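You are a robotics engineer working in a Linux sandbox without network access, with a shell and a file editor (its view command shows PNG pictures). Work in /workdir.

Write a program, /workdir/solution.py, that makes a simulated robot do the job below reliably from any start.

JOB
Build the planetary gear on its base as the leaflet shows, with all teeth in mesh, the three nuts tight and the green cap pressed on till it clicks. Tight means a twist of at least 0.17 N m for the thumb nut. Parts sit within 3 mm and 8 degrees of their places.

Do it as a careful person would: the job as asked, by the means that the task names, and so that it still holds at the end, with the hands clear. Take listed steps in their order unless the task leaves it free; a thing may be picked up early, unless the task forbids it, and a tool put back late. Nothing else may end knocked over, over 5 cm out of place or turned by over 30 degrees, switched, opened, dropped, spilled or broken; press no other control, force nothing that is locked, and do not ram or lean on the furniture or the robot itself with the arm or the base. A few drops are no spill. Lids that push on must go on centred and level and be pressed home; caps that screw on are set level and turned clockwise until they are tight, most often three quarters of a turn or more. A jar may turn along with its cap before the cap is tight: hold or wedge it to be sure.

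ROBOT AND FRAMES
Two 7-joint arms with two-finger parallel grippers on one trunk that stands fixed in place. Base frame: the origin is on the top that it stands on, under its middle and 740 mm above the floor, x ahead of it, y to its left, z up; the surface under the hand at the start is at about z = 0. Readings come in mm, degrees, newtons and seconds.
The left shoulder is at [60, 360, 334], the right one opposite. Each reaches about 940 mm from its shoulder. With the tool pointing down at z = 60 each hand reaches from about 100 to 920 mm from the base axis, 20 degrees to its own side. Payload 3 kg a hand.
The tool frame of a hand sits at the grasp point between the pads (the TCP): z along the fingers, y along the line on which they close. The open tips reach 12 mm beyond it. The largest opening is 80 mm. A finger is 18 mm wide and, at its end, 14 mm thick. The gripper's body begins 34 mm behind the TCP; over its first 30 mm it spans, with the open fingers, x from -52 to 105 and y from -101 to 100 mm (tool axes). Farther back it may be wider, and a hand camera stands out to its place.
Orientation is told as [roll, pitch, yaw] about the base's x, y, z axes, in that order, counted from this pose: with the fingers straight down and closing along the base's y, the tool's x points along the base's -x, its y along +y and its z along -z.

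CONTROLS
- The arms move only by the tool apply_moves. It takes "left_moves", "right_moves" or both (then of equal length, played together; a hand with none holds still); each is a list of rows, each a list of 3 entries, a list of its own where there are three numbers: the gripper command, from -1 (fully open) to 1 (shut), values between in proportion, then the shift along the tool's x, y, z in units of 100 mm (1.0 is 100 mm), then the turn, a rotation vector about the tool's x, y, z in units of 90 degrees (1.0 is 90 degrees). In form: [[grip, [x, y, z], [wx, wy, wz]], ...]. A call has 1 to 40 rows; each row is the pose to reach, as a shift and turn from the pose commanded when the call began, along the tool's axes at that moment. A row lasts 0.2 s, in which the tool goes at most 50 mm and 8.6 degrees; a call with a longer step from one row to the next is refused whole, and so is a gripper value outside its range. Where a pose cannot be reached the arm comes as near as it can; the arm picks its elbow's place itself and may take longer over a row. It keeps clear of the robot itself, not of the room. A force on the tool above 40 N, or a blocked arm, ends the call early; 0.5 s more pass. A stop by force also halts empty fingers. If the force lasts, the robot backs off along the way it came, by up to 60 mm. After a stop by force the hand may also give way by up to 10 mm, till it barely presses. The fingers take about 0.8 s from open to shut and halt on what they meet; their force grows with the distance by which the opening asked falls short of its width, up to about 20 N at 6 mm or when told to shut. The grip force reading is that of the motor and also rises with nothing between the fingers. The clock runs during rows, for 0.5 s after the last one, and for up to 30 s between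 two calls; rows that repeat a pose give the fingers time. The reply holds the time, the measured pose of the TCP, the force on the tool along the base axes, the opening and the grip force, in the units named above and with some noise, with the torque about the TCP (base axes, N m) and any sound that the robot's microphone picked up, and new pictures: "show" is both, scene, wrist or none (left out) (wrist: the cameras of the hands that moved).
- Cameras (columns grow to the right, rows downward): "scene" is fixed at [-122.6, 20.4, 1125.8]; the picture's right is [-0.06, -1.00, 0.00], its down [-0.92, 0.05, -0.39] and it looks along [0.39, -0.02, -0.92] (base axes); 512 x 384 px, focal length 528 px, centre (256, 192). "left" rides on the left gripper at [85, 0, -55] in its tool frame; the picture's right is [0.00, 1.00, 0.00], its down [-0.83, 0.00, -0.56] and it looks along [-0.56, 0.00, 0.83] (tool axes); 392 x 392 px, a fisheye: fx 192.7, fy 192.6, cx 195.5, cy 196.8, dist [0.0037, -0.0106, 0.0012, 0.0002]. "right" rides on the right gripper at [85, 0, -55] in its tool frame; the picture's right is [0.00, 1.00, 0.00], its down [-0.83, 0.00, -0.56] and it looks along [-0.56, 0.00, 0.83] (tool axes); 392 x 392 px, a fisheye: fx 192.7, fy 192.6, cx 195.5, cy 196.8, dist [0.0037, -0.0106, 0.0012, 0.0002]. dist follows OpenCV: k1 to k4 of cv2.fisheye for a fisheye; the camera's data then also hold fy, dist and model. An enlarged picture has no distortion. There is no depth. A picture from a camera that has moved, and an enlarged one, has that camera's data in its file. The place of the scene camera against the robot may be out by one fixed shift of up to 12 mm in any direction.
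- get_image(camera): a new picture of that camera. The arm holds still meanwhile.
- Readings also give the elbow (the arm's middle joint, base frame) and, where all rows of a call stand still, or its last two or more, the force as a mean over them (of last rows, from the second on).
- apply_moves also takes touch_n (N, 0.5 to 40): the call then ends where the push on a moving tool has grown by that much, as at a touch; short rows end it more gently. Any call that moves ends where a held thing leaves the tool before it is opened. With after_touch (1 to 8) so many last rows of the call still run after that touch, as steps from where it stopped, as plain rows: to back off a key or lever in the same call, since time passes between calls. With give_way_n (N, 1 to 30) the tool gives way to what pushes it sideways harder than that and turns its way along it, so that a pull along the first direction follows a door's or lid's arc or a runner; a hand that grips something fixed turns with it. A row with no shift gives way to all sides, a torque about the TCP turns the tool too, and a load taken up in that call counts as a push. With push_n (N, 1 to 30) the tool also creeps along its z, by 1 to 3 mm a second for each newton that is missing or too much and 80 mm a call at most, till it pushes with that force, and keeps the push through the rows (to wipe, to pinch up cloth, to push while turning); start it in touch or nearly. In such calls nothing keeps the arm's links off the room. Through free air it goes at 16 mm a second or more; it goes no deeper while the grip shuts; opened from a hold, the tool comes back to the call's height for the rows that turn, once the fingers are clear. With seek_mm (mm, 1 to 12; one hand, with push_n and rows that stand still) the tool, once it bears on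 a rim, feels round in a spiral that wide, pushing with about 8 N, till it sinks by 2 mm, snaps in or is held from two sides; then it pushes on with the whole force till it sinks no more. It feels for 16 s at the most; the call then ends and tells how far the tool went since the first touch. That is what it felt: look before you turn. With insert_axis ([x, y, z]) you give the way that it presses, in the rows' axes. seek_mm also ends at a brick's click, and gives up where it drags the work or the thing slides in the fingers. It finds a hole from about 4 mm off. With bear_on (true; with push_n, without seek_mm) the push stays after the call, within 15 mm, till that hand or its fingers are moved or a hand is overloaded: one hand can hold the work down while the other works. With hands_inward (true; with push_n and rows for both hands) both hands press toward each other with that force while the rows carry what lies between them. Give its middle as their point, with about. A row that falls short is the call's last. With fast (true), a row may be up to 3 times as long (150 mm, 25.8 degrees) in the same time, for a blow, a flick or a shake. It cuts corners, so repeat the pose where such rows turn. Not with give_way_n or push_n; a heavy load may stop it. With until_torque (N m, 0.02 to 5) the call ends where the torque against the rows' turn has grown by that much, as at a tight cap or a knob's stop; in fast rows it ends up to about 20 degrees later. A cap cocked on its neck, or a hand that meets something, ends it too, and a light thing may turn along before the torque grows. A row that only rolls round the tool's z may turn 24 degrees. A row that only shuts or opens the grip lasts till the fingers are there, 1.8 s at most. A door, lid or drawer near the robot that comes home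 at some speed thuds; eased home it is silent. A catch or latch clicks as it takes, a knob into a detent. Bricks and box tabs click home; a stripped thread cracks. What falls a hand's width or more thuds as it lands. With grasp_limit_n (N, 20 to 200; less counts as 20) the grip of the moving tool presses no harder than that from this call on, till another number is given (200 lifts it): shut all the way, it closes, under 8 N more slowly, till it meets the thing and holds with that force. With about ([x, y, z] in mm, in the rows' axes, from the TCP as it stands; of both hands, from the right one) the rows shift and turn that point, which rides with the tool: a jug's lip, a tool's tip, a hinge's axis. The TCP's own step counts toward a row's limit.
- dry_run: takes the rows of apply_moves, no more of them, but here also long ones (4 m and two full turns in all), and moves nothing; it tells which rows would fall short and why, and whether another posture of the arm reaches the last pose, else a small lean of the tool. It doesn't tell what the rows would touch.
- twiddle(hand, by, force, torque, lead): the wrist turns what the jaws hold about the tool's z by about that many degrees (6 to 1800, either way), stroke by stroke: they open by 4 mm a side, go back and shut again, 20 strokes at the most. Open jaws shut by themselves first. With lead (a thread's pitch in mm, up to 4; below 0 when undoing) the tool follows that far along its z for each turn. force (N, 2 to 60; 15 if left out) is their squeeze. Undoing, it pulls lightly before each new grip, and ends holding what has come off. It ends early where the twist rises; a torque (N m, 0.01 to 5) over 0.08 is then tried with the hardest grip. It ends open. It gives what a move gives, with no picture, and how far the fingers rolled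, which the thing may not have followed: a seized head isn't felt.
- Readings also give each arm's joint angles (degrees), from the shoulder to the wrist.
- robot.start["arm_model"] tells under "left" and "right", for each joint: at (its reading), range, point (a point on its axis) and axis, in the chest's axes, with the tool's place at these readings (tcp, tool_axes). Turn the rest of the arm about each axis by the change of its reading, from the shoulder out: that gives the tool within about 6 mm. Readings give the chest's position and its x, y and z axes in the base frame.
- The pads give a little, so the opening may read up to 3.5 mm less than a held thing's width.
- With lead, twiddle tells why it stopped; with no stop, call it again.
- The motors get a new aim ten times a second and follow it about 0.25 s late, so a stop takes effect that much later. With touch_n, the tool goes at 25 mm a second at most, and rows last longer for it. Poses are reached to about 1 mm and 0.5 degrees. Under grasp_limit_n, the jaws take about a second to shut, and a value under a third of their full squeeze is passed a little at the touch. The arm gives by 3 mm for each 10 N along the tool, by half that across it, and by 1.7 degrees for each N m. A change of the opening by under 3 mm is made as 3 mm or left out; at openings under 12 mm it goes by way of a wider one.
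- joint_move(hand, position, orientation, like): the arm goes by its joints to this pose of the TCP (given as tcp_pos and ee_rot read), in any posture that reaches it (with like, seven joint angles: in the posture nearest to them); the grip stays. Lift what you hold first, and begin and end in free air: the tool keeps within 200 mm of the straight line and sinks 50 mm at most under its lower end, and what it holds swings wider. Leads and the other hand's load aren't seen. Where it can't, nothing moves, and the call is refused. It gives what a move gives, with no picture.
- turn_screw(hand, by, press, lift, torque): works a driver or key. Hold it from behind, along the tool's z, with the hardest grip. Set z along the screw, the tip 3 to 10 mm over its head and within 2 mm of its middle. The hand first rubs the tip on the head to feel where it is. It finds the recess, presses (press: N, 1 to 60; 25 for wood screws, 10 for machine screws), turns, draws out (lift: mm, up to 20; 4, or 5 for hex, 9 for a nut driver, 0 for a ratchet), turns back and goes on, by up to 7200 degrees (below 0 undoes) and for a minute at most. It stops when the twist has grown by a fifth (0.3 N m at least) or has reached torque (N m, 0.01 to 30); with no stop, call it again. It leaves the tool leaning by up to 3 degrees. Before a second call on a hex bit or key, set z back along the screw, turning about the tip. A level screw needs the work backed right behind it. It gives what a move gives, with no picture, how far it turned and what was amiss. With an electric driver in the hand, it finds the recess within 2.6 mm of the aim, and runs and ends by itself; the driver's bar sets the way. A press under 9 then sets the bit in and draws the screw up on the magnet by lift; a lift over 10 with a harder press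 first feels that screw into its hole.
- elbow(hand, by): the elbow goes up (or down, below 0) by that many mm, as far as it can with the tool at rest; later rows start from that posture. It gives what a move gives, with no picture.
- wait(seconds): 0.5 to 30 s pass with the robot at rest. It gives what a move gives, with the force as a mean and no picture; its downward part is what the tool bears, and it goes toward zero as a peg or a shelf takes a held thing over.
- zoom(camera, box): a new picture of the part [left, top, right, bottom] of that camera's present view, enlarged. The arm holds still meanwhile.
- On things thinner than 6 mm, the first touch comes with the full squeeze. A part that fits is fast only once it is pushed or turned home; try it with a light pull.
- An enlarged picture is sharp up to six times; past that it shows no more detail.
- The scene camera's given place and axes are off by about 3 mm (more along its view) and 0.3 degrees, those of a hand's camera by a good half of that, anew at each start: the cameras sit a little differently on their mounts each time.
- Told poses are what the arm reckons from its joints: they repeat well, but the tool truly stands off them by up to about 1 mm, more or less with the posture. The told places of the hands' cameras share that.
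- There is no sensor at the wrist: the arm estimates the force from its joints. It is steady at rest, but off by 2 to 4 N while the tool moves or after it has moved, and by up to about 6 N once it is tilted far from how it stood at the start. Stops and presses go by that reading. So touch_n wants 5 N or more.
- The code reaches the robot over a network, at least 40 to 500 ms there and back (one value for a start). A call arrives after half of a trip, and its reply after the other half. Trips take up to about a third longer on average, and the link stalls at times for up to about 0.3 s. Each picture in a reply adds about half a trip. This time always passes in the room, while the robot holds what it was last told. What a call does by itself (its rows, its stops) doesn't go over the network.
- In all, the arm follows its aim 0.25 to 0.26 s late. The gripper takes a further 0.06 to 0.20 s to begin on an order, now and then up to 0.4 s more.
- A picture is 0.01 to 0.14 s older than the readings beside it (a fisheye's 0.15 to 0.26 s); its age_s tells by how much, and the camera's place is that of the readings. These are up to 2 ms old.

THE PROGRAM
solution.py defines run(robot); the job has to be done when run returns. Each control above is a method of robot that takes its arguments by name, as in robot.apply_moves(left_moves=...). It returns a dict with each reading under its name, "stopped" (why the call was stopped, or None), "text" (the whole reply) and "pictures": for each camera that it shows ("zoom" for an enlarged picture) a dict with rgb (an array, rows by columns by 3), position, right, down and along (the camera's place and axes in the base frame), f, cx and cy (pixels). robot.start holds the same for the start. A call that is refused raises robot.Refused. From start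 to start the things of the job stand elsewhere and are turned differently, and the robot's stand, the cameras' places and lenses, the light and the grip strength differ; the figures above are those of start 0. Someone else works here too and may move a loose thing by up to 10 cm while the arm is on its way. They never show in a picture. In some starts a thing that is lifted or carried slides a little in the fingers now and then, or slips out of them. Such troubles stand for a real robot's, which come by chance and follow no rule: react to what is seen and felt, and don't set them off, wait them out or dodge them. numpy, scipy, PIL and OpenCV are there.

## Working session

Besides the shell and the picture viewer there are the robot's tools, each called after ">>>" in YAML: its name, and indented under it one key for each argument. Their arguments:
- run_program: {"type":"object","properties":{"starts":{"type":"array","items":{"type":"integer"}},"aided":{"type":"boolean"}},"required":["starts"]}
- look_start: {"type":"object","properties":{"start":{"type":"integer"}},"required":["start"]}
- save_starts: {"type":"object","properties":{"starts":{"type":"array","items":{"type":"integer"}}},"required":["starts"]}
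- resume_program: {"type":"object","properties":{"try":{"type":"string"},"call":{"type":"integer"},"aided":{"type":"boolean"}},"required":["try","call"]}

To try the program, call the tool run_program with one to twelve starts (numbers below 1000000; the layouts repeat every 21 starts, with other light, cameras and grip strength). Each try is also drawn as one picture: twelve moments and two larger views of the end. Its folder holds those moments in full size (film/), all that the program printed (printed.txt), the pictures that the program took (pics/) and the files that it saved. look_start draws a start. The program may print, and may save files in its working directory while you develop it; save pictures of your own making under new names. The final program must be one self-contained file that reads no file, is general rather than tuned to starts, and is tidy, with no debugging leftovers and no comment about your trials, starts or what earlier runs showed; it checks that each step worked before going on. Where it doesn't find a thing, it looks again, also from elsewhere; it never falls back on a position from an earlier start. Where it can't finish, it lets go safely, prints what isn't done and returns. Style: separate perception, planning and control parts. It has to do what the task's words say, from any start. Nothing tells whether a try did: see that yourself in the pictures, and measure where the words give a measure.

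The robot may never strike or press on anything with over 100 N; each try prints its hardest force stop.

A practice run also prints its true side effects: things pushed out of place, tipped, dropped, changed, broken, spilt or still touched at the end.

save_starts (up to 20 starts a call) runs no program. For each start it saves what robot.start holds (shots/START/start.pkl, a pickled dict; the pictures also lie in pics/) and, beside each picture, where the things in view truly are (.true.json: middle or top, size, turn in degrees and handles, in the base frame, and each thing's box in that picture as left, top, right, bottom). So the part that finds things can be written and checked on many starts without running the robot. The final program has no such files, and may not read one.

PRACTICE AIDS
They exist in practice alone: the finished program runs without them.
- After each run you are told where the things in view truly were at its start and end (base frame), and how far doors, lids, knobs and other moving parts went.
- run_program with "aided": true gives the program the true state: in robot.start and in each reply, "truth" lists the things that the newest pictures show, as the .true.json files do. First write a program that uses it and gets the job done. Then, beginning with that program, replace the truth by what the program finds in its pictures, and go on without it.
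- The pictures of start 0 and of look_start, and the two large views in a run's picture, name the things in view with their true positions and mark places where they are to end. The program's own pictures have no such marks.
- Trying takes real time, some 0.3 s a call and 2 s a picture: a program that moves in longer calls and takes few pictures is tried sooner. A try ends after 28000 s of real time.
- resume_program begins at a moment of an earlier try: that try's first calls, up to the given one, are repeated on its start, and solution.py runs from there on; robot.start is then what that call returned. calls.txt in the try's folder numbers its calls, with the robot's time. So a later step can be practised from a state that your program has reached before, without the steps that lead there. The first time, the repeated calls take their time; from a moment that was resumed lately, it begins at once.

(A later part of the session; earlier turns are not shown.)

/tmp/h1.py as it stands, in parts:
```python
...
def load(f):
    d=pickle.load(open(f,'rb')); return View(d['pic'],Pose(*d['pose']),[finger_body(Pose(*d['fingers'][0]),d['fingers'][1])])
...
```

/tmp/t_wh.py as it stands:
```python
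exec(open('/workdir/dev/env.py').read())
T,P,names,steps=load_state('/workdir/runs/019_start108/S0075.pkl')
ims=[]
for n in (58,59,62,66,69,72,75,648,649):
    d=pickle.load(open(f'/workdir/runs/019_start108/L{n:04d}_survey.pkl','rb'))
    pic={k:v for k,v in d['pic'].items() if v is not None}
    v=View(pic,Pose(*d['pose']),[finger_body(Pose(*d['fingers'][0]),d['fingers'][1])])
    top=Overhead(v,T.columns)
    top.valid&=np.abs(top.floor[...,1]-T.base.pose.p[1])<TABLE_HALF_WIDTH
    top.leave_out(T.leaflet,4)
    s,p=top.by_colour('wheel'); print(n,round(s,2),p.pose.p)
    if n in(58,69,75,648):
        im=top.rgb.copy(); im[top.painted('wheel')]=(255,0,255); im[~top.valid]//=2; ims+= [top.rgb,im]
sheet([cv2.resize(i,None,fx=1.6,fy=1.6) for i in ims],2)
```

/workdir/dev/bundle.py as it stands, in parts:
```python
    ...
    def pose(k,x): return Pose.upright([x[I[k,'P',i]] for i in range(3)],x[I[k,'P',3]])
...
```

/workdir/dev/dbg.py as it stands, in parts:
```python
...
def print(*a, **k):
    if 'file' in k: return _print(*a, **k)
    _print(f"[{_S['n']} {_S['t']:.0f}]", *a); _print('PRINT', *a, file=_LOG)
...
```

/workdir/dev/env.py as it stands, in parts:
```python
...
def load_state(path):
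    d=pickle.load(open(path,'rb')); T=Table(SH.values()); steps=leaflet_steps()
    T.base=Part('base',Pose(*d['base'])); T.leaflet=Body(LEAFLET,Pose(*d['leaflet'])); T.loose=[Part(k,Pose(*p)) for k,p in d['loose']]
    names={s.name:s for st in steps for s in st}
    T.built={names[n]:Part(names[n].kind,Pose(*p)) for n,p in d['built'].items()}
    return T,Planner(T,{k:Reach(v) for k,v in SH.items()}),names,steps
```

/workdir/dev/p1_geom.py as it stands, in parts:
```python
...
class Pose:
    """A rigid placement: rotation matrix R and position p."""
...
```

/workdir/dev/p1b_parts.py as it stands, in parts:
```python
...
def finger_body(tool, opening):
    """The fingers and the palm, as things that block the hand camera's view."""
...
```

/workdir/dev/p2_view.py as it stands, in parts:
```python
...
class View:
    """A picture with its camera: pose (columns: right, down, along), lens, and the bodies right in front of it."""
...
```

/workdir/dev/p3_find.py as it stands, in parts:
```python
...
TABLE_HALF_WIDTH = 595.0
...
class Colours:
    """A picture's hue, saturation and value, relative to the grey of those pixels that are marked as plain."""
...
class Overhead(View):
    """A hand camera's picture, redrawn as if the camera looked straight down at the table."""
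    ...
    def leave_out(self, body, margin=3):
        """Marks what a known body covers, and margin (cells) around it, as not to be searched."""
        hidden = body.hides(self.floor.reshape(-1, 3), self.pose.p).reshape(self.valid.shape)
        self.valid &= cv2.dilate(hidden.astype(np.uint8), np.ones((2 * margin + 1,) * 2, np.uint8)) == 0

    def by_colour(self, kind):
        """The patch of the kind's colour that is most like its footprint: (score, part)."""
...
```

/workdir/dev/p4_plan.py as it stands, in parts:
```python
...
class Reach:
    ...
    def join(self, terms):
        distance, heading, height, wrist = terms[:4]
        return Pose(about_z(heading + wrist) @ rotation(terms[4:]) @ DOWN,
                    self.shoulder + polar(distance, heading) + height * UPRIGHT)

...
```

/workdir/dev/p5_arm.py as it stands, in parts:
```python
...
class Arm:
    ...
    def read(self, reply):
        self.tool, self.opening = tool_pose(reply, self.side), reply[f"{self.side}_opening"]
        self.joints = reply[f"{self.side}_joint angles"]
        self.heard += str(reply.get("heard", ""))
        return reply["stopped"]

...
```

```bash
cd /workdir/dev; cat p5_arm.py; cat dbg.py | head -120; ls ../runs; ls ../shots | head -50
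```

```text
# =============================================================================
# Control
# =============================================================================

class Trouble(Exception):
    """A step did not go as planned."""


def tool_pose(reply, side):
    turn = Rotation.from_euler("xyz", reply[f"{side}_ee_rot"], degrees=True).as_matrix()
    return Pose(turn @ DOWN, reply[f"{side}_tcp_pos"])


def camera_pose(picture):
    axes = np.array([picture["right"], picture["down"], picture["along"]]).T
    return Pose(Rotation.from_matrix(axes).as_matrix(), picture["position"])


def eased(strides, ramp):
    """Shares of a way that is so many full strides long; the first and last ramp strides are shorter."""
    count = math.ceil(strides) + ramp
    lengths = np.minimum(1.0, np.minimum(np.arange(1, count + 1), np.arange(count, 0, -1)) / (ramp + 1))
    return np.cumsum(lengths) / lengths.sum()


def paced(waypoints, step, turn):
    """Poses along the waypoints, at most step (mm) and turn (degrees) apart, that start and end gently."""
    efforts = [max(np.divide(a.apart(b), (step, turn))) for a, b in zip(waypoints, waypoints[1:])]
    marks = np.r_[0.0, np.cumsum(efforts)]
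    if marks[-1] < 0.01:
        return []
    places = np.interp(eased(marks[-1], 2 if step > 8 else 0) * marks[-1], marks, np.arange(len(marks)))
    index = np.minimum(places.astype(int), len(efforts) - 1)
    return [waypoints[i].toward(waypoints[i + 1], place - i) for i, place in zip(index, places)]


class Camera:
    """A hand's camera. Its place on the hand is calibrated on the open finger pads."""

    def __init__(self, robot, side):
        self.robot, self.side = robot, side
        self.sample = robot.start["pictures"][side]
        told = tool_pose(robot.start, side).inverse() @ camera_pose(self.sample)
        pads = Body(PadOutline(), Pose.upright(np.zeros(3)))
        view = View(self.sample, told)
        search(view, [pads], [], grid(0.7, *5.0 * np.eye(3)), [np.eye(3)], 0.4)
        refine([view], [Freedom([pads], [3, 3, 3, 0, 0, 0], pads.pose)], reaches=(1.0, 0.8, 0.6, 0.6))
        self.mount = told.shifted(-pads.pose.p)

    def view(self, tool, opening, picture=None):
        return View(picture or self.sample, tool @ self.mount, [finger_body(tool, opening)])

    def look(self, tool, opening, points=None):
        """A picture with the tool at that pose, enlarged around the points if given."""
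        box = None if points is None else self.box_around(tool, points)
        if box is None:
            picture = self.robot.get_image(camera=self.side)["pictures"][self.side]
        else:
            picture = self.robot.zoom(camera=self.side, box=box)["pictures"]["zoom"]
        return self.view(tool, opening, picture)

    def box_around(self, tool, points):
        """The part of the fisheye picture whose enlargement shows the points; None if they fill too much of it."""
        view = View(self.sample, tool @ self.mount)
        local = view.pose.inverse().apply(points)
        slopes = local[:, :2] / np.maximum(local[:, 2:], 1.0)
        middle, half = (slopes.min(0) + slopes.max(0)) / 2, max(np.ptp(slopes, axis=0).max() / 2, 0.2)
        if half > 0.85:
            return None
        corners = middle + half * np.array([[-1, -1], [1, -1], [-1, 1], [1, 1]])
        (a, b, c, d) = view.project(view.pose.apply(np.c_[corners, np.ones(4)]))
        box = [max(a[0], c[0]), max(a[1], b[1]), min(b[0], d[0]), min(c[1], d[1])]
        return [int(edge) for edge in np.clip(np.round(box), 0, view.rgb.shape[0])]


class Arm:
    """An arm with its gripper. aim is the pose last commanded, tool the pose last measured,
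    and lately the pose of a moment before that."""

    def __init__(self, robot, side):
        self.robot, self.side = robot, side
        self.camera = Camera(robot, side)
        self.model = robot.start["arm_model"][side]
        self.reach = Reach(np.array(robot.start["chest position"]) + self.model["point"][0])
        self.grip, self.heard = -1.0, ""
        self.read(robot.start)
        self.aim = self.lately = self.tool

    def read(self, reply):
        self.tool, self.opening = tool_pose(reply, self.side), reply[f"{self.side}_opening"]
        self.joints = reply[f"{self.side}_joint angles"]
        self.heard += str(reply.get("heard", ""))
        return reply["stopped"]

    def rows(self, poses):
        rows, turn = [], np.zeros(3)
        for step in (self.aim.inverse() @ pose for pose in poses):
            short = Rotation.from_matrix(step.R).as_rotvec(degrees=True)
            turn = min(short, short - 360 * short / max(norm(short), 1e-9), key=lambda way: norm(way - turn))
            rows.append([self.grip, (step.p / 100).tolist(), (turn / 90).tolist()])
        return {f"{self.side}_moves": rows}

    def play(self, poses, most=160, **options):
        """Goes through the poses, turning by at most so many degrees a call; returns why it was stopped, or None."""
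        while poses:
            count = next((n for n, pose in enumerate(poses) if n == 40 or self.aim.apart(pose)[1] > most), len(poses))
            try:
                stopped = self.read(self.robot.apply_moves(**self.rows(poses[:count]), **options))
            except self.robot.Refused as refusal:
                raise Trouble(f"a move was refused: {refusal}") from None
            passed = [self.aim] * 3 + poses[:count]
            reached = max(2, np.argmin([norm(pose.p - self.tool.p) for pose in passed]))
            self.lately = passed[reached - 2].toward(passed[reached - 1], 0.5)
            self.aim, poses = poses[count - 1], poses[count:]
            if stopped or self.aim.apart(self.tool)[0] > 8:
                self.aim = self.tool
                return stopped or "fell short"
        return None

    def travel(self, legs, step=44.0, turn=7.8, rest=0):
        """Goes along the legs through free air, and then rests for that many rows."""
        poses, start = [], self.aim
        for leg in legs:
            poses += paced([start] + leg, step, turn)
            start = leg[-1]
        stopped = self.play(poses + [start] * rest)
        if stopped:
            raise Trouble(f"the {self.side} arm was stopped: {stopped}")

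    def glide(self, goal, step=6.0):
        """A short, slow move through free air; the next move makes up for a part of its error."""
        self.travel([[goal]], step, 3.0)
        self.aim = self.aim.toward(self.tool, 0.4)

    def feel(self, goal, step, force=8.0):
        """Moves toward the goal until the tool meets something; returns whether it did."""
        start, way = self.aim, goal.p - self.aim.p
        if not self.play(paced([start, goal], step, 2.0), touch_n=force):
            return False
        self.aim = start.toward(goal, (self.tool.p - start.p) @ way / (way @ way))
        return True

    def seek(self, width, force):
        """Feels round in a spiral for the way in."""
        self.play([self.aim] * 2, push_n=force, seek_mm=width)
        self.aim = self.tool

    def press(self, force):
        """Pushes along the tool with that force, and comes away again."""
        self.play([self.aim] * 15, push_n=force)
        self.play(paced([self.aim, self.aim.shifted(-30 * self.aim.R[:, 2])], 10.0, 1.0))
        self.aim = self.tool

    def reaches(self, poses):
        """Whether the arm could go through the poses."""
        way = [self.reach.join(terms) for start, goal in zip([self.aim] + poses, poses)
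               for terms in self.reach.between(start, goal, 120, 40)[1:]]
        return "fall short" not in self.robot.dry_run(**self.rows(way))["text"]

    def open_to(self, opening):
        self.grip = 1 - opening / 40
        self.play([self.aim])

    def shut(self):
        self.grip = 1.0
        self.play([self.aim, self.aim])

    def holds(self, width):
        return width - 4.5 < self.opening < width + 2.5

    def empty(self):
        return self.opening < 2.5

    def look(self, points=None):
        return self.camera.look(self.tool, self.opening, points)

    def twist(self):
        """How far the upper arm has turned away from the plain posture, in which the elbow is up."""
        return abs(self.joints[2])

    def untwist(self):
        """Takes the joints back to the plain posture; the tool, which must be in free air, ends where it is."""
        shoulder = self.reach.split(self.aim)[1] * self.model["axis"][0][2]
        orientation = Rotation.from_matrix(self.aim.R @ DOWN).as_euler("xyz", degrees=True)
        try:
            stopped = self.read(self.robot.joint_move(hand=self.side, position=self.aim.p.tolist(),
                                                      orientation=orientation.tolist(),
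                                                      like=[float(shoulder), -20, 0, 145, 0, 55, 0]))
        except self.robot.Refused:
            return
        if stopped or self.aim.apart(self.tool)[0] > 3:
            self.aim = self.tool

    def roll_room(self):
        """How far the wrist can roll the tool back (below 0) and on about its z."""
        sense = np.sign(np.dot(self.model["axis"][6], self.model["tool_axes"][2]))
        return np.sort(sense * (np.array(self.model["range"][6]) - self.joints[6])) + [14, -14]

    def roll(self, angle, pace=22.0, sink=0.0, **options):
        """Sets the fingers, sinks, and rolls about the tool's z by pace degrees a row; returns why it was stopped."""
        start = self.aim.shifted(sink * self.aim.R[:, 2])
        angles = np.r_[0.0, angle * eased(abs(angle) / pace, 2)]
        return self.play([self.aim] + [start @ Pose.upright(np.zeros(3), angle) for angle in angles], 360, **options)


# ---- development wrapper ----
import pickle as _pk, traceback as _tb, time as _time
np.set_printoptions(precision=2, suppress=True, linewidth=170)
_LOG = open('log.txt', 'w', buffering=1)
_S = {'n': 0, 't': 0.0, 'k': 0, 'job': None}
def _log(*a): print(f"[{_S['n']} {_S['t']:.0f}]", *a, file=_LOG)
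_print = print; _T0 = _time.time()
def print(*a, **k):
    if 'file' in k: return _print(*a, **k)
    _print(f"[{_S['n']} {_S['t']:.0f}]", *a); _print('PRINT', *a, file=_LOG)
class _Proxy:
    def __init__(s, r): s._r = r; s.start = r.start; s.Refused = r.Refused
    def __getattr__(s, name):
        f = getattr(s._r, name)
        def call(**kw):
            _S['n'] += 1
            r = f(**kw)
            if r.get('time'): _S['t'] = r['time']
            if r.get('truth'): _S['truth'] = r['truth']
            side = kw.get('hand') or ('left' if 'left_moves' in kw else 'right' if 'right_moves' in kw else None)
            o = {k: v for k, v in kw.items() if not k.endswith('_moves')}
            if name == 'dry_run':
                if 'fall short' in r['text']: _log('  dry', side, r['text'][:260].replace('\n', ' '))
            elif side and side + '_tcp_pos' in r:
                extra = [l for l in r['text'].split('\n') if not l.startswith(('left_', 'right_', 'time', 'chest', 'left joints', 'right joints', 'stopped'))]
                _log(' ', name[:5], side[0], len(kw.get(side + '_moves', [])), o or '', r[side + '_tcp_pos'], r[side + '_ee_rot'], 'F', r[side + '_ft_force'], 'T', r[side + '_torque'], 'o', r[side + '_opening'], 'q', [round(q) for q in r[side + '_joint angles']], (r['stopped'] or '')[:70 if 'touch_n' in kw else 200], ' | '.join(extra)[:400])
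            else: _log(' ', name, o)
            return r
        return call
def _P(p): return (p.R.copy(), p.p.copy())
def _pose_text(p): return f"{p.p} yaw {p.yaw:.1f} tilt {p.tilt:.1f}"
def _kind(b): return getattr(b, 'kind', None)
def _shot(name, view, before, bodies, others):
    _S['k'] += 1
    tag = f"L{_S['n']:04d}_{name}"
    pic = dict(rgb=view.rgb, f=view.focal[0], fy=view.focal[1], cx=view.centre[0] + .5, cy=view.centre[1] + .5, dist=view.distortion, model='fisheye' if view.distortion is not None else None)
    _pk.dump(dict(pic=pic, pose=_P(view.pose), before=before, after=[(b.kind, _P(b.pose)) for b in bodies], fingers=view.fingers), open(tag + '.pkl', 'wb'))
    k = 2
    im = cv2.resize((255 * (view.rgb / 255.) ** .75).astype(np.uint8), None, fx=k, fy=k, interpolation=cv2.INTER_CUBIC)
    for i, b in enumerate(bodies):
        for x, y in view.project(b.pose.apply(visible_edges(view, b, list(bodies) + list(others))[0])):
            cv2.circle(im, (int(((x + .5) * k - .5) * 8), int(((y + .5) * k - .5) * 8)), 7, ((0, 255, 0), (255, 0, 255), (0, 255, 255))[i % 3], -1, cv2.LINE_AA, 3)
    cv2.putText(im, tag, (5, 22), 0, .7, (255, 255, 255), 2)
    cv2.imwrite(tag + '.jpg', im[..., ::-1], [cv2.IMWRITE_JPEG_QUALITY, 88])
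def _wrap(cls, name):
    def deco(g):
        f = getattr(cls, name)
        setattr(cls, name, lambda *a, **k: g(f, *a, **k))
    return deco
@_wrap(Camera, 'look')
def _(f, self, *a, **k):
    view = f(self, *a, **k); _S['view'] = view; arm = _S['job'].arms[self.side]
    view.fingers = (_P(arm.tool), arm.opening)
    return view
@_wrap(Overhead, '__init__')
def _(f, self, view, blockers):
    _shot('survey', view, [], [], []); f(self, view, blockers)
_NAMES = {'bush': 'bush', 'planet': 'planet gear', 'sun': 'sun', 'nut': 'nut', 'cap': 'cap', 'wheel': 'wheel', 'carrier': 'carrier', 'bridge': 'bridge', 'ring': 'ring'}
def _truth(kind, at, radius=130):
    t = _S.get('truth') or []
    t = t['things'] if isinstance(t, dict) else t
    return [(x['centre'], x['size'], x['yaw'], x['tilt']) for x in t if _NAMES[kind] in x['name'] and norm(np.array(x['centre'][:2]) - at[:2]) < radius]
_lf = locate_fallen
def locate_fallen(views, part, others, span):
    before = [(b.kind, _P(b.pose)) for b in [part] + [o for o in others if _kind(o)]]; old = part.middle; t0 = _time.process_time()
    r = _lf(views, part, others, span)
    _log('HUNT', part.kind, span, f'support {r:.2f} cpu {_time.process_time() - t0:.0f}', 'middle', part.middle, _pose_text(part.pose), 'moved', part.middle - old, 'TRUTH', _truth(part.kind, old))
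    for i, view in enumerate(views): _shot(f'hunt{i}_{span:.0f}_{part.kind}', view, before, [part], others)
    return r
_hn = height_of_nut
def height_of_nut(*a):
    r = _hn(*a); _log('NUT GAP', round(r, 2)); return r
@_wrap(Job, 'survey')
def _(f, self):
    f(self); t = self.table
    _log('SURVEY base', _pose_text(t.base.pose), 'leaflet', t.leaflet and t.leaflet.pose.p, [(p.kind, p.pose.p[:2].round().tolist(), round(p.pose.yaw)) for p in t.loose], 'doubtful', [p.kind for p in t.loose if p.doubtful], 'astray', [p.kind for p in t.loose if p.astray])
_ll = locate_loose
def locate_loose(view, part, others, *a, **k):
    before = [(b.kind, _P(b.pose)) for b in [part] + [o for o in others if _kind(o)]]; old = part.pose
    r = _ll(view, part, others, *a, **k)
    _log('SIGHT', part.kind, f'support {r:.2f}', _pose_text(part.pose), 'moved', part.pose.p - old.p)
    _shot('sight_' + part.kind, view, before, [part], others); return r
_lh = locate_held
def locate_held(view, part, tool):
    old = tool.inverse() @ part.pose; _S['heldbefore'] = (part.kind, _P(part.pose))
    r = _lh(view, part, tool); d = tool.inverse() @ part.pose
    _log('   HELD', part.kind, f'{r[0]:.2f}', 'SLID' if r[1] else '', 'shift', d.p - old.p, 'turn', Rotation.from_matrix(d.R @ old.R.T).as_rotvec(degrees=True))
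    _S['heldpart'] = part
    return r
_lg = locate_gear
def locate_gear(view, base, built, others, *a, **k):
    t = _S['job'].table; bodies = [base] + list(built); old = {b: b.pose for b in bodies}; t0 = _time.process_time()
    support = _lg(view, base, built, others, *a, **k); part = _S.pop('heldpart', None)
    _log('GEAR', f'cpu {_time.process_time() - t0:.1f} base {support[base]:.2f}', base.pose.p, f'yaw {base.pose.yaw:.2f} tilt {base.pose.tilt:.2f}', 'moved', base.pose.p - old[base].p)
    text = []
    for slot, p in t.built.items():
        if support[p] > 0:
            loc = (base.pose.inverse() @ p.pose).p - slot.pose.p
            text.append(f"{slot.name.replace('planet ', 'p')} {support[p]:.2f} ({loc[0]:.1f},{loc[1]:.1f}) {t.turn_of(slot):.1f}")
    if text: _log('      ', ' | '.join(text))
    before = [(b.kind, _P(old[b])) for b in bodies] + ([_S['heldbefore']] if part else [])
    _shot(('held_' + part.kind) if part else 'check', view, before, bodies + ([part] if part else []), others)
    return support
@_wrap(Job, 'choose')
def _(f, self, *a, **k):
    p = f(self, *a, **k)
    if p:
        R = self.arms[p.side].reach
        _log('PLAN', p.slot.name if p.slot else 'relay ' + p.part.kind, p.side, f'cost {p.cost:.1f} lean {p.grip.lean} tilt {p.part.pose.tilt:.0f}>{p.goal.tilt:.0f}', p.grasp.p, R.split(p.grasp)[:4].round(), '->', p.release.p, R.split(p.release)[:4].round())
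    else: _log('PLAN none')
    return p
@_wrap(Job, 'lower')
def _(f, self, arm, seat, *a, **k):
    _log('SEAT', seat.p, Rotation.from_matrix(seat.R @ DOWN).as_euler('xyz', degrees=True))
    r = f(self, arm, seat, *a, **k); _log('LOWER short', np.round(r, 2), 'off', arm.tool.p - seat.p); return r
def _dump(job):
    t = job.table
    held = job.held and (job.held[0].side, t.loose.index(job.held[1]), (_P(job.held[2].pose), job.held[2].width, job.held[2].lean), _P(job.held[3]))
002_start0
003_start0
004_start0
005_start0
006_start1
006_start12
006_start5
006_start9
007_start0
008_start0
009_start0
009_start1
009_start9
010_start0
011_start0
012_start0
012_start1
012_start9
013_start9
014_start9
015_start9
016_start10
016_start13
016_start14
016_start16
016_start2
016_start3
016_start4
016_start6
016_start7
017_start25
017_start29
017_start31
017_start39
018_start48
019_start105
019_start108
019_start114
019_start120
0
1
10
11
12
13
14
15
16
17
18
19
2
3
4
5
6
7
8
9
```

```bash
cd /workdir/dev; cat env.py; cat ed.py; cat build.py; ls ../shots/0 ../shots/0/pics; python3 /tmp/t_wh.py
```

```text
import os,pickle,glob,time,sys
for f in sorted(glob.glob('/workdir/dev/p[0-9]*.py')): exec(compile(open(f).read(),f,'exec'))
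from PIL import Image
def sheet(ims,cols,name='m1'):
    h=max(i.shape[0] for i in ims); w=max(i.shape[1] for i in ims)
    rows=-(-len(ims)//cols); S=np.zeros((rows*h,cols*w,3),np.uint8)
    for k,i in enumerate(ims): S[k//cols*h:k//cols*h+i.shape[0],k%cols*w:k%cols*w+i.shape[1]]=i if i.ndim==3 else i[...,None]
    Image.fromarray(S).save(f'/workdir/pics/{name}.png')
def campose(p):
    M=np.array([p['right'],p['down'],p['along']]).T; u,_,v=np.linalg.svd(M); return Pose(u@v,p['position'])
def overlay(v,items,k=2,gamma=.7):
    im=cv2.resize((255*(v.rgb/255.)**gamma).astype(np.uint8),None,fx=k,fy=k,interpolation=cv2.INTER_CUBIC)
    for px,col in items:
        for x,y in px: cv2.circle(im,(int(((x+.5)*k-.5)*8),int(((y+.5)*k-.5)*8)),6,col,-1,cv2.LINE_AA,3)
    return im
def draw(v,bodies,others=(),k=1,cols=((0,255,0),(255,0,255),(0,255,255))):
    return overlay(v,[(v.project(b.pose.apply(visible_edges(v,b,list(bodies)+list(others))[0])),cols[i%len(cols)]) for i,b in enumerate(bodies)],k)
np.set_printoptions(precision=2,suppress=True,linewidth=150)
SH={'left':np.array([60,360,334.]),'right':np.array([60,-360,334.])}
def load_state(path):
    d=pickle.load(open(path,'rb')); T=Table(SH.values()); steps=leaflet_steps()
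    T.base=Part('base',Pose(*d['base'])); T.leaflet=Body(LEAFLET,Pose(*d['leaflet'])); T.loose=[Part(k,Pose(*p)) for k,p in d['loose']]
    names={s.name:s for st in steps for s in st}
    T.built={names[n]:Part(names[n].kind,Pose(*p)) for n,p in d['built'].items()}
    return T,Planner(T,{k:Reach(v) for k,v in SH.items()}),names,steps
def sub(f,a,b):
    s=open('/workdir/dev/'+f).read(); assert s.count(a)==1,(f,a,s.count(a)); open('/workdir/dev/'+f,'w').write(s.replace(a,b))
import sys,glob,argparse
ap=argparse.ArgumentParser(); ap.add_argument('--final',action='store_true'); ap.add_argument('--resume'); ap.add_argument('--stop'); ap.add_argument('--extra'); a=ap.parse_args()
s=''.join(open(f).read() for f in sorted(glob.glob('/workdir/dev/p[0-9]*.py')))
if not a.final:
    s+=f'\nRESUME={a.resume!r}\nSTOP_AT={a.stop!r}\n'+open('/workdir/dev/dbg.py').read()
    if a.extra: s+=open(a.extra).read()
compile(s,'solution.py','exec'); open('/workdir/solution.py','w').write(s); print(len(s.splitlines()),'lines')
../shots/0:
pics
start.pkl

../shots/0/pics:
000_left.json
000_left.png
000_left.true.json
000_right.json
000_right.png
000_right.true.json
000_scene.json
000_scene.png
000_scene.true.json
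58 0.25 [461.41 351.21   0.  ]
59 0.32 [421.33 173.6    0.  ]
62 0.38 [215.17 323.59   0.  ]
66 0.33 [420.16 177.14   0.  ]
69 0.34 [461.05 352.28   0.  ]
72 0.36 [ 382.41 -180.22    0.  ]
75 0.5 [174.82  56.94   0.  ]
648 0.72 [415.59 329.31   0.  ]
649 0.36 [351.01 227.25   0.  ]
```

```bash
cd /workdir/dev; ls ../runs/*/L*_survey.pkl | wc -l; cat > /tmp/t_wh2.py <<'E'
exec(open('/workdir/dev/env.py').read())
T,P,names,steps=load_state('/workdir/runs/019_start108/S0075.pkl')
for run in sorted(glob.glob('/workdir/runs/01[6-9]*')):
  for f in sorted(glob.glob(run+'/L*_survey.pkl'))[:10]:
    d=pickle.load(open(f,'rb'))
    pic={k:v for k,v in d['pic'].items() if v is not None}
    v=View(pic,Pose(*d['pose']),[finger_body(Pose(*d['fingers'][0]),d['fingers'][1])])
    top=Overhead(v,T.columns)
    sm=cv2.GaussianBlur(top.rgb.astype(np.float32),(0,0),.8).max(-1)
    a=sm[top.valid&(top.slant<1.12)]; b=sm[top.valid&(top.slant<1.3)]
    print(f[14:],v.pose.p.round(),'med',np.median(a).round(),'pct',np.percentile(a,[25,75,90]).round(),'wide',np.percentile(b,[25,50,65,75,90]).round())
E
python3 /tmp/t_wh2.py
```

```text
142
016_start13/L0005_survey.pkl [369. 301. 409.] med 120.0 pct [111. 127. 131.] wide [108. 116. 122. 126. 135.]
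016_start13/L0006_survey.pkl [ 370. -302.  409.] med 89.0 pct [ 78.  97. 105.] wide [ 77.  92.  98. 103. 117.]
016_start13/L0606_survey.pkl [369. 300. 410.] med 134.0 pct [123. 140. 145.] wide [118. 127. 136. 141. 153.]
016_start13/L0607_survey.pkl [ 370. -301.  409.] med 96.0 pct [ 87. 103. 109.] wide [ 84.  98. 104. 109. 125.]
016_start14/L0005_survey.pkl [369. 300. 410.] med 96.0 pct [ 89. 102. 105.] wide [ 86.  94.  97. 101. 112.]
016_start14/L0006_survey.pkl [ 368. -300.  408.] med 92.0 pct [ 84. 101. 108.] wide [ 85.  96. 102. 107. 119.]
016_start14/L0336_survey.pkl [372. 299. 412.] med 93.0 pct [ 89.  97. 100.] wide [ 83.  91.  93.  96. 106.]
016_start14/L0337_survey.pkl [ 369. -301.  408.] med 97.0 pct [ 86. 103. 108.] wide [ 86.  98. 103. 108. 120.]
016_start14/L0340_survey.pkl [371. 110. 291.] med 87.0 pct [64. 95. 98.] wide [ 67.  87.  93.  97. 118.]
016_start14/L0343_survey.pkl [ 369. -130.  289.] med 91.0 pct [ 76. 105. 113.] wide [ 80.  94. 102. 110. 127.]
016_start14/L0346_survey.pkl [393. 410. 302.] med 101.0 pct [ 99. 105. 109.] wide [ 98. 101. 104. 106. 113.]
016_start14/L0349_survey.pkl [ 388. -430.  298.] med 108.0 pct [101. 112. 115.] wide [ 98. 108. 110. 112. 123.]
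016_start14/L0352_survey.pkl [321.  50. 341.] med 72.0 pct [57. 91. 94.] wide [ 65.  83.  91.  95. 100.]
016_start14/L0355_survey.pkl [319. -71. 339.] med 86.0 pct [ 74. 106. 114.] wide [ 80.  99. 110. 117. 127.]
017_start25/L0005_survey.pkl [368. 300. 411.] med 121.0 pct [115. 127. 134.] wide [111. 120. 125. 130. 159.]
017_start25/L0006_survey.pkl [ 367. -300.  413.] med 114.0 pct [100. 129. 137.] wide [102. 125. 134. 141. 160.]
017_start25/L0055_survey.pkl [368. 301. 411.] med 126.0 pct [120. 131. 137.] wide [116. 124. 129. 134. 164.]
017_start25/L0056_survey.pkl [ 368. -299.  413.] med 109.0 pct [ 95. 124. 131.] wide [ 97. 120. 129. 136. 154.]
017_start25/L0067_survey.pkl [368. 300. 411.] med 133.0 pct [127. 138. 145.] wide [122. 131. 136. 142. 173.]
017_start25/L0068_survey.pkl [ 369. -299.  413.] med 101.0 pct [ 88. 115. 122.] wide [ 90. 111. 120. 126. 143.]
017_start25/L0078_survey.pkl [368. 300. 411.] med 130.0 pct [124. 135. 142.] wide [120. 129. 133. 139. 170.]
017_start25/L0079_survey.pkl [ 368. -299.  413.] med 103.0 pct [ 90. 117. 124.] wide [ 92. 113. 121. 128. 145.]
017_start25/L0090_survey.pkl [368. 301. 411.] med 128.0 pct [122. 134. 141.] wide [118. 127. 131. 137. 168.]
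017_start25/L0091_survey.pkl [ 369. -299.  412.] med 109.0 pct [ 96. 124. 131.] wide [ 97. 120. 129. 136. 154.]
017_start29/L0005_survey.pkl [369. 303. 415.] med 113.0 pct [108. 116. 121.] wide [105. 112. 115. 117. 163.]
017_start29/L0006_survey.pkl [ 370. -298.  410.] med 102.0 pct [ 85. 113. 122.] wide [ 92. 111. 118. 124. 139.]
017_start29/L0120_survey.pkl [369. 303. 414.] med 105.0 pct [101. 108. 112.] wide [100. 106. 108. 110. 153.]
017_start29/L0121_survey.pkl [ 369. -298.  410.] med 101.0 pct [ 80. 113. 120.] wide [ 90. 112. 120. 125. 140.]
017_start29/L0505_survey.pkl [367. 301. 414.] med 111.0 pct [109. 115. 118.] wide [105. 111. 113. 115. 157.]
017_start29/L0506_survey.pkl [ 370. -297.  411.] med 106.0 pct [ 94. 114. 118.] wide [ 98. 114. 121. 126. 138.]
017_start29/L0509_survey.pkl [367.  12. 294.] med 124.0 pct [ 99. 131. 133.] wide [106. 129. 132. 134. 152.]
017_start29/L0554_survey.pkl [369. 304. 414.] med 107.0 pct [105. 110. 113.] wide [101. 106. 109. 111. 153.]
017_start29/L0555_survey.pkl [ 370. -297.  411.] med 104.0 pct [ 92. 111. 115.] wide [ 96. 111. 116. 120. 134.]
017_start29/L0558_survey.pkl [369. 304. 414.] med 114.0 pct [111. 116. 119.] wide [107. 113. 115. 117. 162.]
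017_start31/L0005_survey.pkl [369. 298. 413.] med 112.0 pct [105. 119. 123.] wide [102. 109. 113. 118. 130.]
017_start31/L0006_survey.pkl [ 368. -299.  409.] med 109.0 pct [ 97. 119. 126.] wide [ 99. 114. 122. 127. 145.]
017_start31/L0492_survey.pkl [369. 298. 414.] med 120.0 pct [112. 124. 127.] wide [108. 115. 120. 123. 131.]
017_start31/L0493_survey.pkl [ 370. -299.  409.] med 107.0 pct [ 98. 117. 121.] wide [ 95. 106. 115. 120. 131.]
017_start31/L0496_survey.pkl [369. 298. 414.] med 125.0 pct [116. 128. 131.] wide [112. 119. 125. 127. 136.]
017_start31/L0497_survey.pkl [ 370. -299.  409.] med 107.0 pct [ 98. 117. 122.] wide [ 96. 107. 115. 120. 131.]
017_start31/L0500_survey.pkl [369. 298. 414.] med 117.0 pct [109. 120. 123.] wide [105. 112. 117. 119. 128.]
017_start31/L0501_survey.pkl [ 370. -299.  409.] med 111.0 pct [102. 121. 126.] wide [ 99. 110. 119. 124. 135.]
017_start31/L0504_survey.pkl [369. 298. 414.] med 126.0 pct [117. 129. 132.] wide [113. 120. 126. 128. 137.]
017_start31/L0505_survey.pkl [ 370. -299.  409.] med 108.0 pct [100. 119. 124.] wide [ 97. 108. 117. 122. 133.]
017_start39/L0005_survey.pkl [369. 301. 413.] med 123.0 pct [117. 129. 132.] wide [115. 122. 126. 130. 144.]
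017_start39/L0006_survey.pkl [ 368. -300.  411.] med 89.0 pct [ 79.  98. 105.] wide [ 78.  91.  98. 102. 116.]
017_start39/L0377_survey.pkl [369. 302. 411.] med 119.0 pct [112. 123. 128.] wide [109. 115. 120. 124. 136.]
017_start39/L0378_survey.pkl [ 369. -300.  412.] med 96.0 pct [ 86. 106. 112.] wide [ 84.  99. 107. 112. 126.]
017_start39/L0400_survey.pkl [369. 301. 411.] med 122.0 pct [115. 127. 132.] wide [112. 118. 124. 128. 139.]
017_start39/L0401_survey.pkl [ 368. -301.  411.] med 101.0 pct [ 91. 112. 118.] wide [ 88. 103. 113. 118. 131.]
018_start48/L0003_survey.pkl [368. 299. 413.] med 95.0 pct [ 89. 100. 103.] wide [ 88.  95.  98. 101. 117.]
018_start48/L0004_survey.pkl [ 369. -301.  410.] med 89.0 pct [ 79.  97. 104.] wide [ 77.  92.  98. 103. 116.]
018_start48/L0223_survey.pkl [367. 299. 413.] med 88.0 pct [ 82.  96. 102.] wide [ 80.  89.  94.  98. 109.]
018_start48/L0224_survey.pkl [ 370. -301.  410.] med 99.0 pct [ 88. 107. 112.] wide [ 86. 101. 108. 112. 126.]
018_start48/L0422_survey.pkl [367. 298. 412.] med 104.0 pct [ 95. 107. 111.] wide [ 91.  99. 105. 108. 118.]
018_start48/L0423_survey.pkl [ 369. -301.  411.] med 93.0 pct [ 84.  99. 114.] wide [ 81.  96. 101. 106. 121.]
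018_start48/L0462_survey.pkl [367. 298. 413.] med 94.0 pct [ 85.  97. 100.] wide [ 82.  89.  95.  98. 107.]
018_start48/L0463_survey.pkl [ 369. -302.  410.] med 94.0 pct [ 84. 100. 113.] wide [ 81.  96. 102. 107. 122.]
018_start48/L0495_survey.pkl [367. 298. 413.] med 100.0 pct [ 92. 104. 107.] wide [ 89.  96. 102. 104. 115.]
018_start48/L0496_survey.pkl [ 369. -301.  411.] med 101.0 pct [ 92. 108. 122.] wide [ 89. 102. 110. 114. 129.]
019_start105/L0004_survey.pkl [370. 300. 410.] med 119.0 pct [111. 123. 126.] wide [107. 116. 120. 123. 134.]
019_start105/L0005_survey.pkl [ 369. -299.  411.] med 102.0 pct [ 91. 111. 117.] wide [ 91. 105. 111. 116. 124.]
019_start108/L0004_survey.pkl [370. 300. 410.] med 115.0 pct [104. 119. 122.] wide [102. 114. 118. 119. 131.]
019_start108/L0005_survey.pkl [ 369. -300.  410.] med 110.0 pct [101. 121. 129.] wide [ 99. 111. 119. 122. 131.]
019_start108/L0058_survey.pkl [370. 302. 411.] med 115.0 pct [104. 122. 126.] wide [104. 115. 121. 123. 130.]
019_start108/L0059_survey.pkl [ 368. -299.  410.] med 120.0 pct [110. 131. 139.] wide [108. 121. 130. 134. 142.]
019_start108/L0062_survey.pkl [370. 111. 291.] med 102.0 pct [ 79. 119. 125.] wide [ 83. 107. 117. 122. 149.]
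019_start108/L0066_survey.pkl [ 367. -130.  289.] med 125.0 pct [ 99. 133. 138.] wide [101. 120. 129. 134. 149.]
019_start108/L0069_survey.pkl [390. 410. 301.] med 128.0 pct [123. 131. 135.] wide [123. 129. 131. 133. 137.]
019_start108/L0072_survey.pkl [ 388. -430.  300.] med 112.0 pct [103. 124. 132.] wide [109. 122. 128. 131. 137.]
019_start108/L0075_survey.pkl [319.  50. 340.] med 94.0 pct [ 77. 117. 126.] wide [ 91. 116. 123. 127. 136.]
019_start108/L0648_survey.pkl [368. 302. 410.] med 115.0 pct [112. 118. 120.] wide [107. 113. 115. 118. 123.]
019_start114/L0005_survey.pkl [368. 301. 410.] med 96.0 pct [ 84. 102. 108.] wide [ 85.  96.  99. 102. 116.]
019_start114/L0006_survey.pkl [ 368. -300.  413.] med 95.0 pct [ 85. 105. 115.] wide [ 84.  94. 101. 106. 116.]
019_start114/L0502_survey.pkl [367. 301. 410.] med 114.0 pct [108. 120. 126.] wide [106. 113. 117. 121. 135.]
019_start114/L0503_survey.pkl [ 368. -299.  413.] med 99.0 pct [ 92. 107. 115.] wide [ 86.  98. 104. 108. 119.]
019_start114/L0608_survey.pkl [366. 302. 410.] med 111.0 pct [106. 117. 123.] wide [103. 110. 114. 118. 132.]
019_start114/L0609_survey.pkl [ 369. -300.  412.] med 99.0 pct [ 92. 105. 114.] wide [ 86.  98. 102. 106. 118.]
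019_start120/L0004_survey.pkl [370. 300. 408.] med 104.0 pct [ 97. 111. 116.] wide [ 95. 102. 107. 111. 123.]
019_start120/L0005_survey.pkl [ 371. -301.  410.] med 91.0 pct [ 81.  99. 105.] wide [ 79.  93. 100. 105. 116.]
019_start120/L0121_survey.pkl [369. 300. 410.] med 110.0 pct [102. 117. 123.] wide [ 99. 106. 112. 117. 130.]
019_start120/L0122_survey.pkl [ 369. -300.  411.] med 94.0 pct [ 82. 103. 110.] wide [ 80.  98. 104. 108. 121.]
```

```bash
cd /workdir/dev; cat > /tmp/t_wh3.py <<'E'
exec(open('/workdir/dev/env.py').read())
for run in sorted(glob.glob('/workdir/runs/01[6-9]*')):
  S=sorted(glob.glob(run+'/S*.pkl'))
  if not S: continue
  T,P,names,steps=load_state(S[0]); w=[p.pose.p[:2].round() for p in T.loose if p.kind=='wheel']; print(run,w)
  for f in sorted(glob.glob(run+'/L*_survey.pkl'))[:8]:
    d=pickle.load(open(f,'rb'))
    pic={k:v for k,v in d['pic'].items() if v is not None}
    v=View(pic,Pose(*d['pose']),[finger_body(Pose(*d['fingers'][0]),d['fingers'][1])])
    top=Overhead(v,T.columns); C=Colours(top.rgb,top.valid&(top.slant<1.3))
    top.valid&=np.abs(top.floor[...,1]-T.base.pose.p[1])<TABLE_HALF_WIDTH
    top.leave_out(T.leaflet,4); out=[]
    for th in (1.35,1.27,1.2):
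        top.painted=lambda k:(C.value>th)&(C.saturation<0.25)
        s,p=top.by_colour('wheel'); t2=copy.copy(top); t2.valid=top.valid.copy(); t2.leave_out(p,10); s2,p2=t2.by_colour('wheel')
        out.append(f'{s:.2f} {p.pose.p[:2].round()} /{s2:.2f}')
    print('  ',f[-16:-11],v.pose.p.round(),' | '.join(out))
E
python3 /tmp/t_wh3.py
```

```text
/workdir/runs/016_start13 [array([564., 280.])]
   L0005 [369. 301. 409.] 0.82 [566. 280.] /0.11 | 0.81 [566. 280.] /0.31 | 0.80 [566. 280.] /0.62
   L0006 [ 370. -302.  409.] 0.51 [366. 206.] /0.46 | 0.51 [ 155. -461.] /0.50 | 0.67 [ 202. -236.] /0.56
   L0606 [369. 300. 410.] 0.83 [298. 128.] /0.16 | 0.83 [298. 128.] /0.68 | 0.82 [298. 128.] /0.38
   L0607 [ 370. -301.  409.] 0.55 [298. 143.] /0.48 | 0.36 [ 145. -249.] /0.35 | 0.41 [444.  61.] /0.39
/workdir/runs/017_start25 [array([376., 134.])]
   L0005 [368. 300. 411.] 0.84 [376. 132.] /0.02 | 0.83 [376. 132.] /0.41 | 0.81 [376. 132.] /0.37
   L0006 [ 367. -300.  413.] 0.65 [376. 143.] /0.63 | 0.47 [376. 141.] /0.45 | 0.50 [450.  59.] /0.47
   L0055 [368. 301. 411.] 0.84 [376. 131.] /0.13 | 0.84 [376. 131.] /0.37 | 0.82 [376. 131.] /0.37
   L0056 [ 368. -299.  413.] 0.65 [376. 145.] /0.54 | 0.47 [374. 141.] /0.44 | 0.55 [444.  50.] /0.45
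   L0067 [368. 300. 411.] 0.84 [376. 132.] /0.14 | 0.84 [376. 132.] /0.31 | 0.82 [376. 132.] /0.37
   L0068 [ 369. -299.  413.] 0.65 [376. 144.] /0.50 | 0.45 [374. 140.] /0.41 | 0.54 [439. -10.] /0.44
   L0078 [368. 300. 411.] 0.83 [376. 131.] /0.10 | 0.83 [376. 131.] /0.43 | 0.82 [376. 131.] /0.38
   L0079 [ 368. -299.  413.] 0.66 [376. 143.] /0.64 | 0.48 [374. 141.] /0.42 | 0.57 [444.  46.] /0.45
/workdir/runs/017_start29 [array([459., 242.])]
   L0005 [369. 303. 415.] 0.85 [460. 242.] /0.04 | 0.85 [460. 241.] /0.26 | 0.85 [460. 241.] /0.39
   L0006 [ 370. -298.  410.] 0.37 [395.  90.] /0.36 | 0.46 [452.  53.] /0.44 | 0.46 [  75. -674.] /0.42
   L0120 [369. 303. 414.] 0.83 [459. 242.] /0.03 | 0.85 [458. 242.] /0.23 | 0.87 [458. 242.] /0.41
   L0121 [ 369. -298.  410.] 0.40 [170.  79.] /0.33 | 0.44 [75. 61.] /0.41 | 0.49 [  75. -498.] /0.44
   L0505 [367. 301. 414.] 0.83 [459. 243.] /0.01 | 0.84 [459. 241.] /0.19 | 0.84 [459. 241.] /0.36
   L0506 [ 370. -297.  411.] 0.32 [400. 188.] /0.28 | 0.37 [157.  93.] /0.30 | 0.45 [187. -75.] /0.37
   L0509 [367.  12. 294.] 0.72 [459. 250.] /0.03 | 0.73 [459. 250.] /0.31 | 0.73 [459. 250.] /0.38
   L0554 [369. 304. 414.] 0.81 [460. 242.] /0.00 | 0.83 [460. 240.] /0.23 | 0.84 [460. 240.] /0.40
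/workdir/runs/017_start31 [array([502., 356.])]
   L0005 [369. 298. 413.] 0.84 [503. 356.] /0.19 | 0.84 [503. 356.] /0.37 | 0.83 [503. 356.] /0.58
   L0006 [ 368. -299.  409.] 0.44 [  94. -200.] /0.32 | 0.48 [178. -60.] /0.43 | 0.57 [179.  43.] /0.49
   L0492 [369. 298. 414.] 0.81 [503. 358.] /0.01 | 0.84 [503. 358.] /0.47 | 0.84 [503. 358.] /0.40
   L0493 [ 370. -299.  409.] 0.54 [  75. -229.] /0.36 | 0.47 [ 132. -243.] /0.34 | 0.46 [454.  43.] /0.42
   L0496 [369. 298. 414.] 0.82 [503. 356.] /0.01 | 0.84 [503. 358.] /0.49 | 0.84 [503. 356.] /0.38
   L0497 [ 370. -299.  409.] 0.56 [  75. -233.] /0.34 | 0.50 [ 132. -243.] /0.31 | 0.44 [ 145. -254.] /0.43
   L0500 [369. 298. 414.] 0.82 [503. 356.] /0.01 | 0.84 [503. 358.] /0.42 | 0.84 [503. 358.] /0.36
   L0501 [ 370. -299.  409.] 0.58 [  75. -231.] /0.35 | 0.47 [ 134. -241.] /0.34 | 0.44 [454.  45.] /0.43
/workdir/runs/017_start39 [array([541., 254.])]
   L0005 [369. 301. 413.] 0.83 [541. 254.] /0.36 | 0.82 [541. 254.] /0.64 | 0.80 [541. 254.] /0.75
   L0006 [ 368. -300.  411.] 0.51 [ 134. -250.] /0.44 | 0.53 [349. 137.] /0.51 | 0.52 [198. 200.] /0.51
   L0377 [369. 302. 411.] 0.83 [541. 253.] /0.09 | 0.82 [541. 253.] /0.62 | 0.81 [541. 253.] /0.41
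   L0378 [ 369. -300.  412.] 0.41 [  90. -194.] /0.37 | 0.42 [ 136. -472.] /0.41 | 0.38 [176. -40.] /0.38
   L0400 [369. 301. 411.] 0.83 [541. 254.] /0.02 | 0.83 [541. 254.] /0.63 | 0.83 [541. 254.] /0.42
   L0401 [ 368. -301.  411.] 0.42 [225. 227.] /0.41 | 0.44 [ 139. -251.] /0.44 | 0.41 [178. -30.] /0.37
/workdir/runs/018_start48 [array([542., 371.])]
   L0003 [368. 299. 413.] 0.83 [543. 372.] /0.37 | 0.82 [543. 372.] /0.56 | 0.81 [543. 372.] /0.52
   L0004 [ 369. -301.  410.] 0.59 [  75. -184.] /0.32 | 0.47 [ 153. -462.] /0.45 | 0.48 [ 197. -219.] /0.40
   L0223 [367. 299. 413.] 0.78 [543. 371.] /0.17 | 0.81 [543. 371.] /0.43 | 0.83 [543. 371.] /0.63
   L0224 [ 370. -301.  410.] 0.60 [  75. -188.] /0.39 | 0.46 [ 140. -468.] /0.43 | 0.50 [421.  88.] /0.46
   L0422 [367. 298. 412.] 0.80 [543. 371.] /0.02 | 0.81 [543. 371.] /0.37 | 0.81 [543. 371.] /0.66
   L0423 [ 369. -301.  411.] 0.53 [  75. -208.] /0.39 | 0.54 [  75. -495.] /0.51 | 0.48 [ 155. -461.] /0.40
   L0462 [367. 298. 413.] 0.79 [543. 369.] /0.02 | 0.80 [543. 369.] /0.32 | 0.80 [543. 369.] /0.68
   L0463 [ 369. -302.  410.] 0.44 [  88. -201.] /0.39 | 0.47 [  75. -494.] /0.45 | 0.41 [176. -39.] /0.40
/workdir/runs/019_start105 [array([466., 368.])]
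   L0004 [370. 300. 410.] 0.86 [467. 369.] /0.45 | 0.87 [467. 369.] /0.35 | 0.85 [467. 369.] /0.68
   L0005 [ 369. -299.  411.] 0.42 [473. 167.] /0.39 | 0.41 [353. 110.] /0.40 | 0.51 [ 149. -252.] /0.41
/workdir/runs/019_start108 [array([557., 345.])]
   L0004 [370. 300. 410.] 0.78 [559. 346.] /0.06 | 0.81 [559. 346.] /0.39 | 0.80 [559. 346.] /0.34
   L0005 [ 369. -300.  410.] 0.36 [433. 227.] /0.33 | 0.46 [374. 124.] /0.38 | 0.51 [322.  46.] /0.46
   L0058 [370. 302. 411.] 0.42 [ 75. 488.] /0.25 | 0.34 [109. 477.] /0.28 | 0.41 [138. 462.] /0.31
   L0059 [ 368. -299.  410.] 0.33 [421. 174.] /0.28 | 0.50 [376. 120.] /0.42 | 0.56 [324.  48.] /0.48
   L0062 [370. 111. 291.] 0.41 [279. 393.] /0.38 | 0.39 [211. 325.] /0.37 | 0.48 [383. 284.] /0.45
   L0066 [ 367. -130.  289.] 0.33 [420. 177.] /0.01 | 0.37 [433. 233.] /0.22 | 0.44 [439.  90.] /0.42
   L0069 [390. 410. 301.] 0.34 [461. 354.] /0.00 | 0.37 [463. 349.] /0.02 | 0.41 [463. 349.] /0.24
   L0072 [ 388. -430.  300.] 0.36 [ 382. -173.] /0.21 | 0.36 [ 382. -176.] /0.29 | 0.49 [ 304. -180.] /0.36
/workdir/runs/019_start114 [array([321., 351.])]
   L0005 [368. 301. 410.] 0.85 [320. 351.] /0.52 | 0.87 [320. 351.] /0.38 | 0.87 [320. 351.] /0.31
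   L0006 [ 368. -300.  413.] 0.43 [  75. -231.] /0.38 | 0.41 [ 109. -247.] /0.41 | 0.53 [ 118. -250.] /0.43
   L0502 [367. 301. 410.] 0.85 [322. 351.] /0.01 | 0.87 [322. 351.] /0.38 | 0.87 [322. 351.] /0.34
   L0503 [ 368. -299.  413.] 0.48 [278. 231.] /0.41 | 0.49 [278. 231.] /0.39 | 0.49 [278. 231.] /0.36
   L0608 [366. 302. 410.] 0.84 [322. 351.] /0.01 | 0.86 [322. 351.] /0.38 | 0.87 [322. 351.] /0.35
   L0609 [ 369. -300.  412.] 0.45 [280. 229.] /0.42 | 0.43 [279. 229.] /0.41 | 0.44 [279. 229.] /0.38
/workdir/runs/019_start120 [array([516., 360.])]
   L0004 [370. 300. 408.] 0.82 [517. 360.] /0.30 | 0.82 [517. 360.] /0.72 | 0.82 [519. 360.] /0.65
   L0005 [ 371. -301.  410.] 0.56 [223. 225.] /0.55 | 0.58 [ 143. -253.] /0.51 | 0.56 [ 183. -256.] /0.50
   L0121 [369. 300. 410.] 0.81 [517. 359.] /0.33 | 0.83 [517. 359.] /0.74 | 0.82 [517. 359.] /0.70
   L0122 [ 369. -300.  411.] 0.46 [227. 221.] /0.37 | 0.51 [461. 227.] /0.45 | 0.52 [ 153. -466.] /0.46
```

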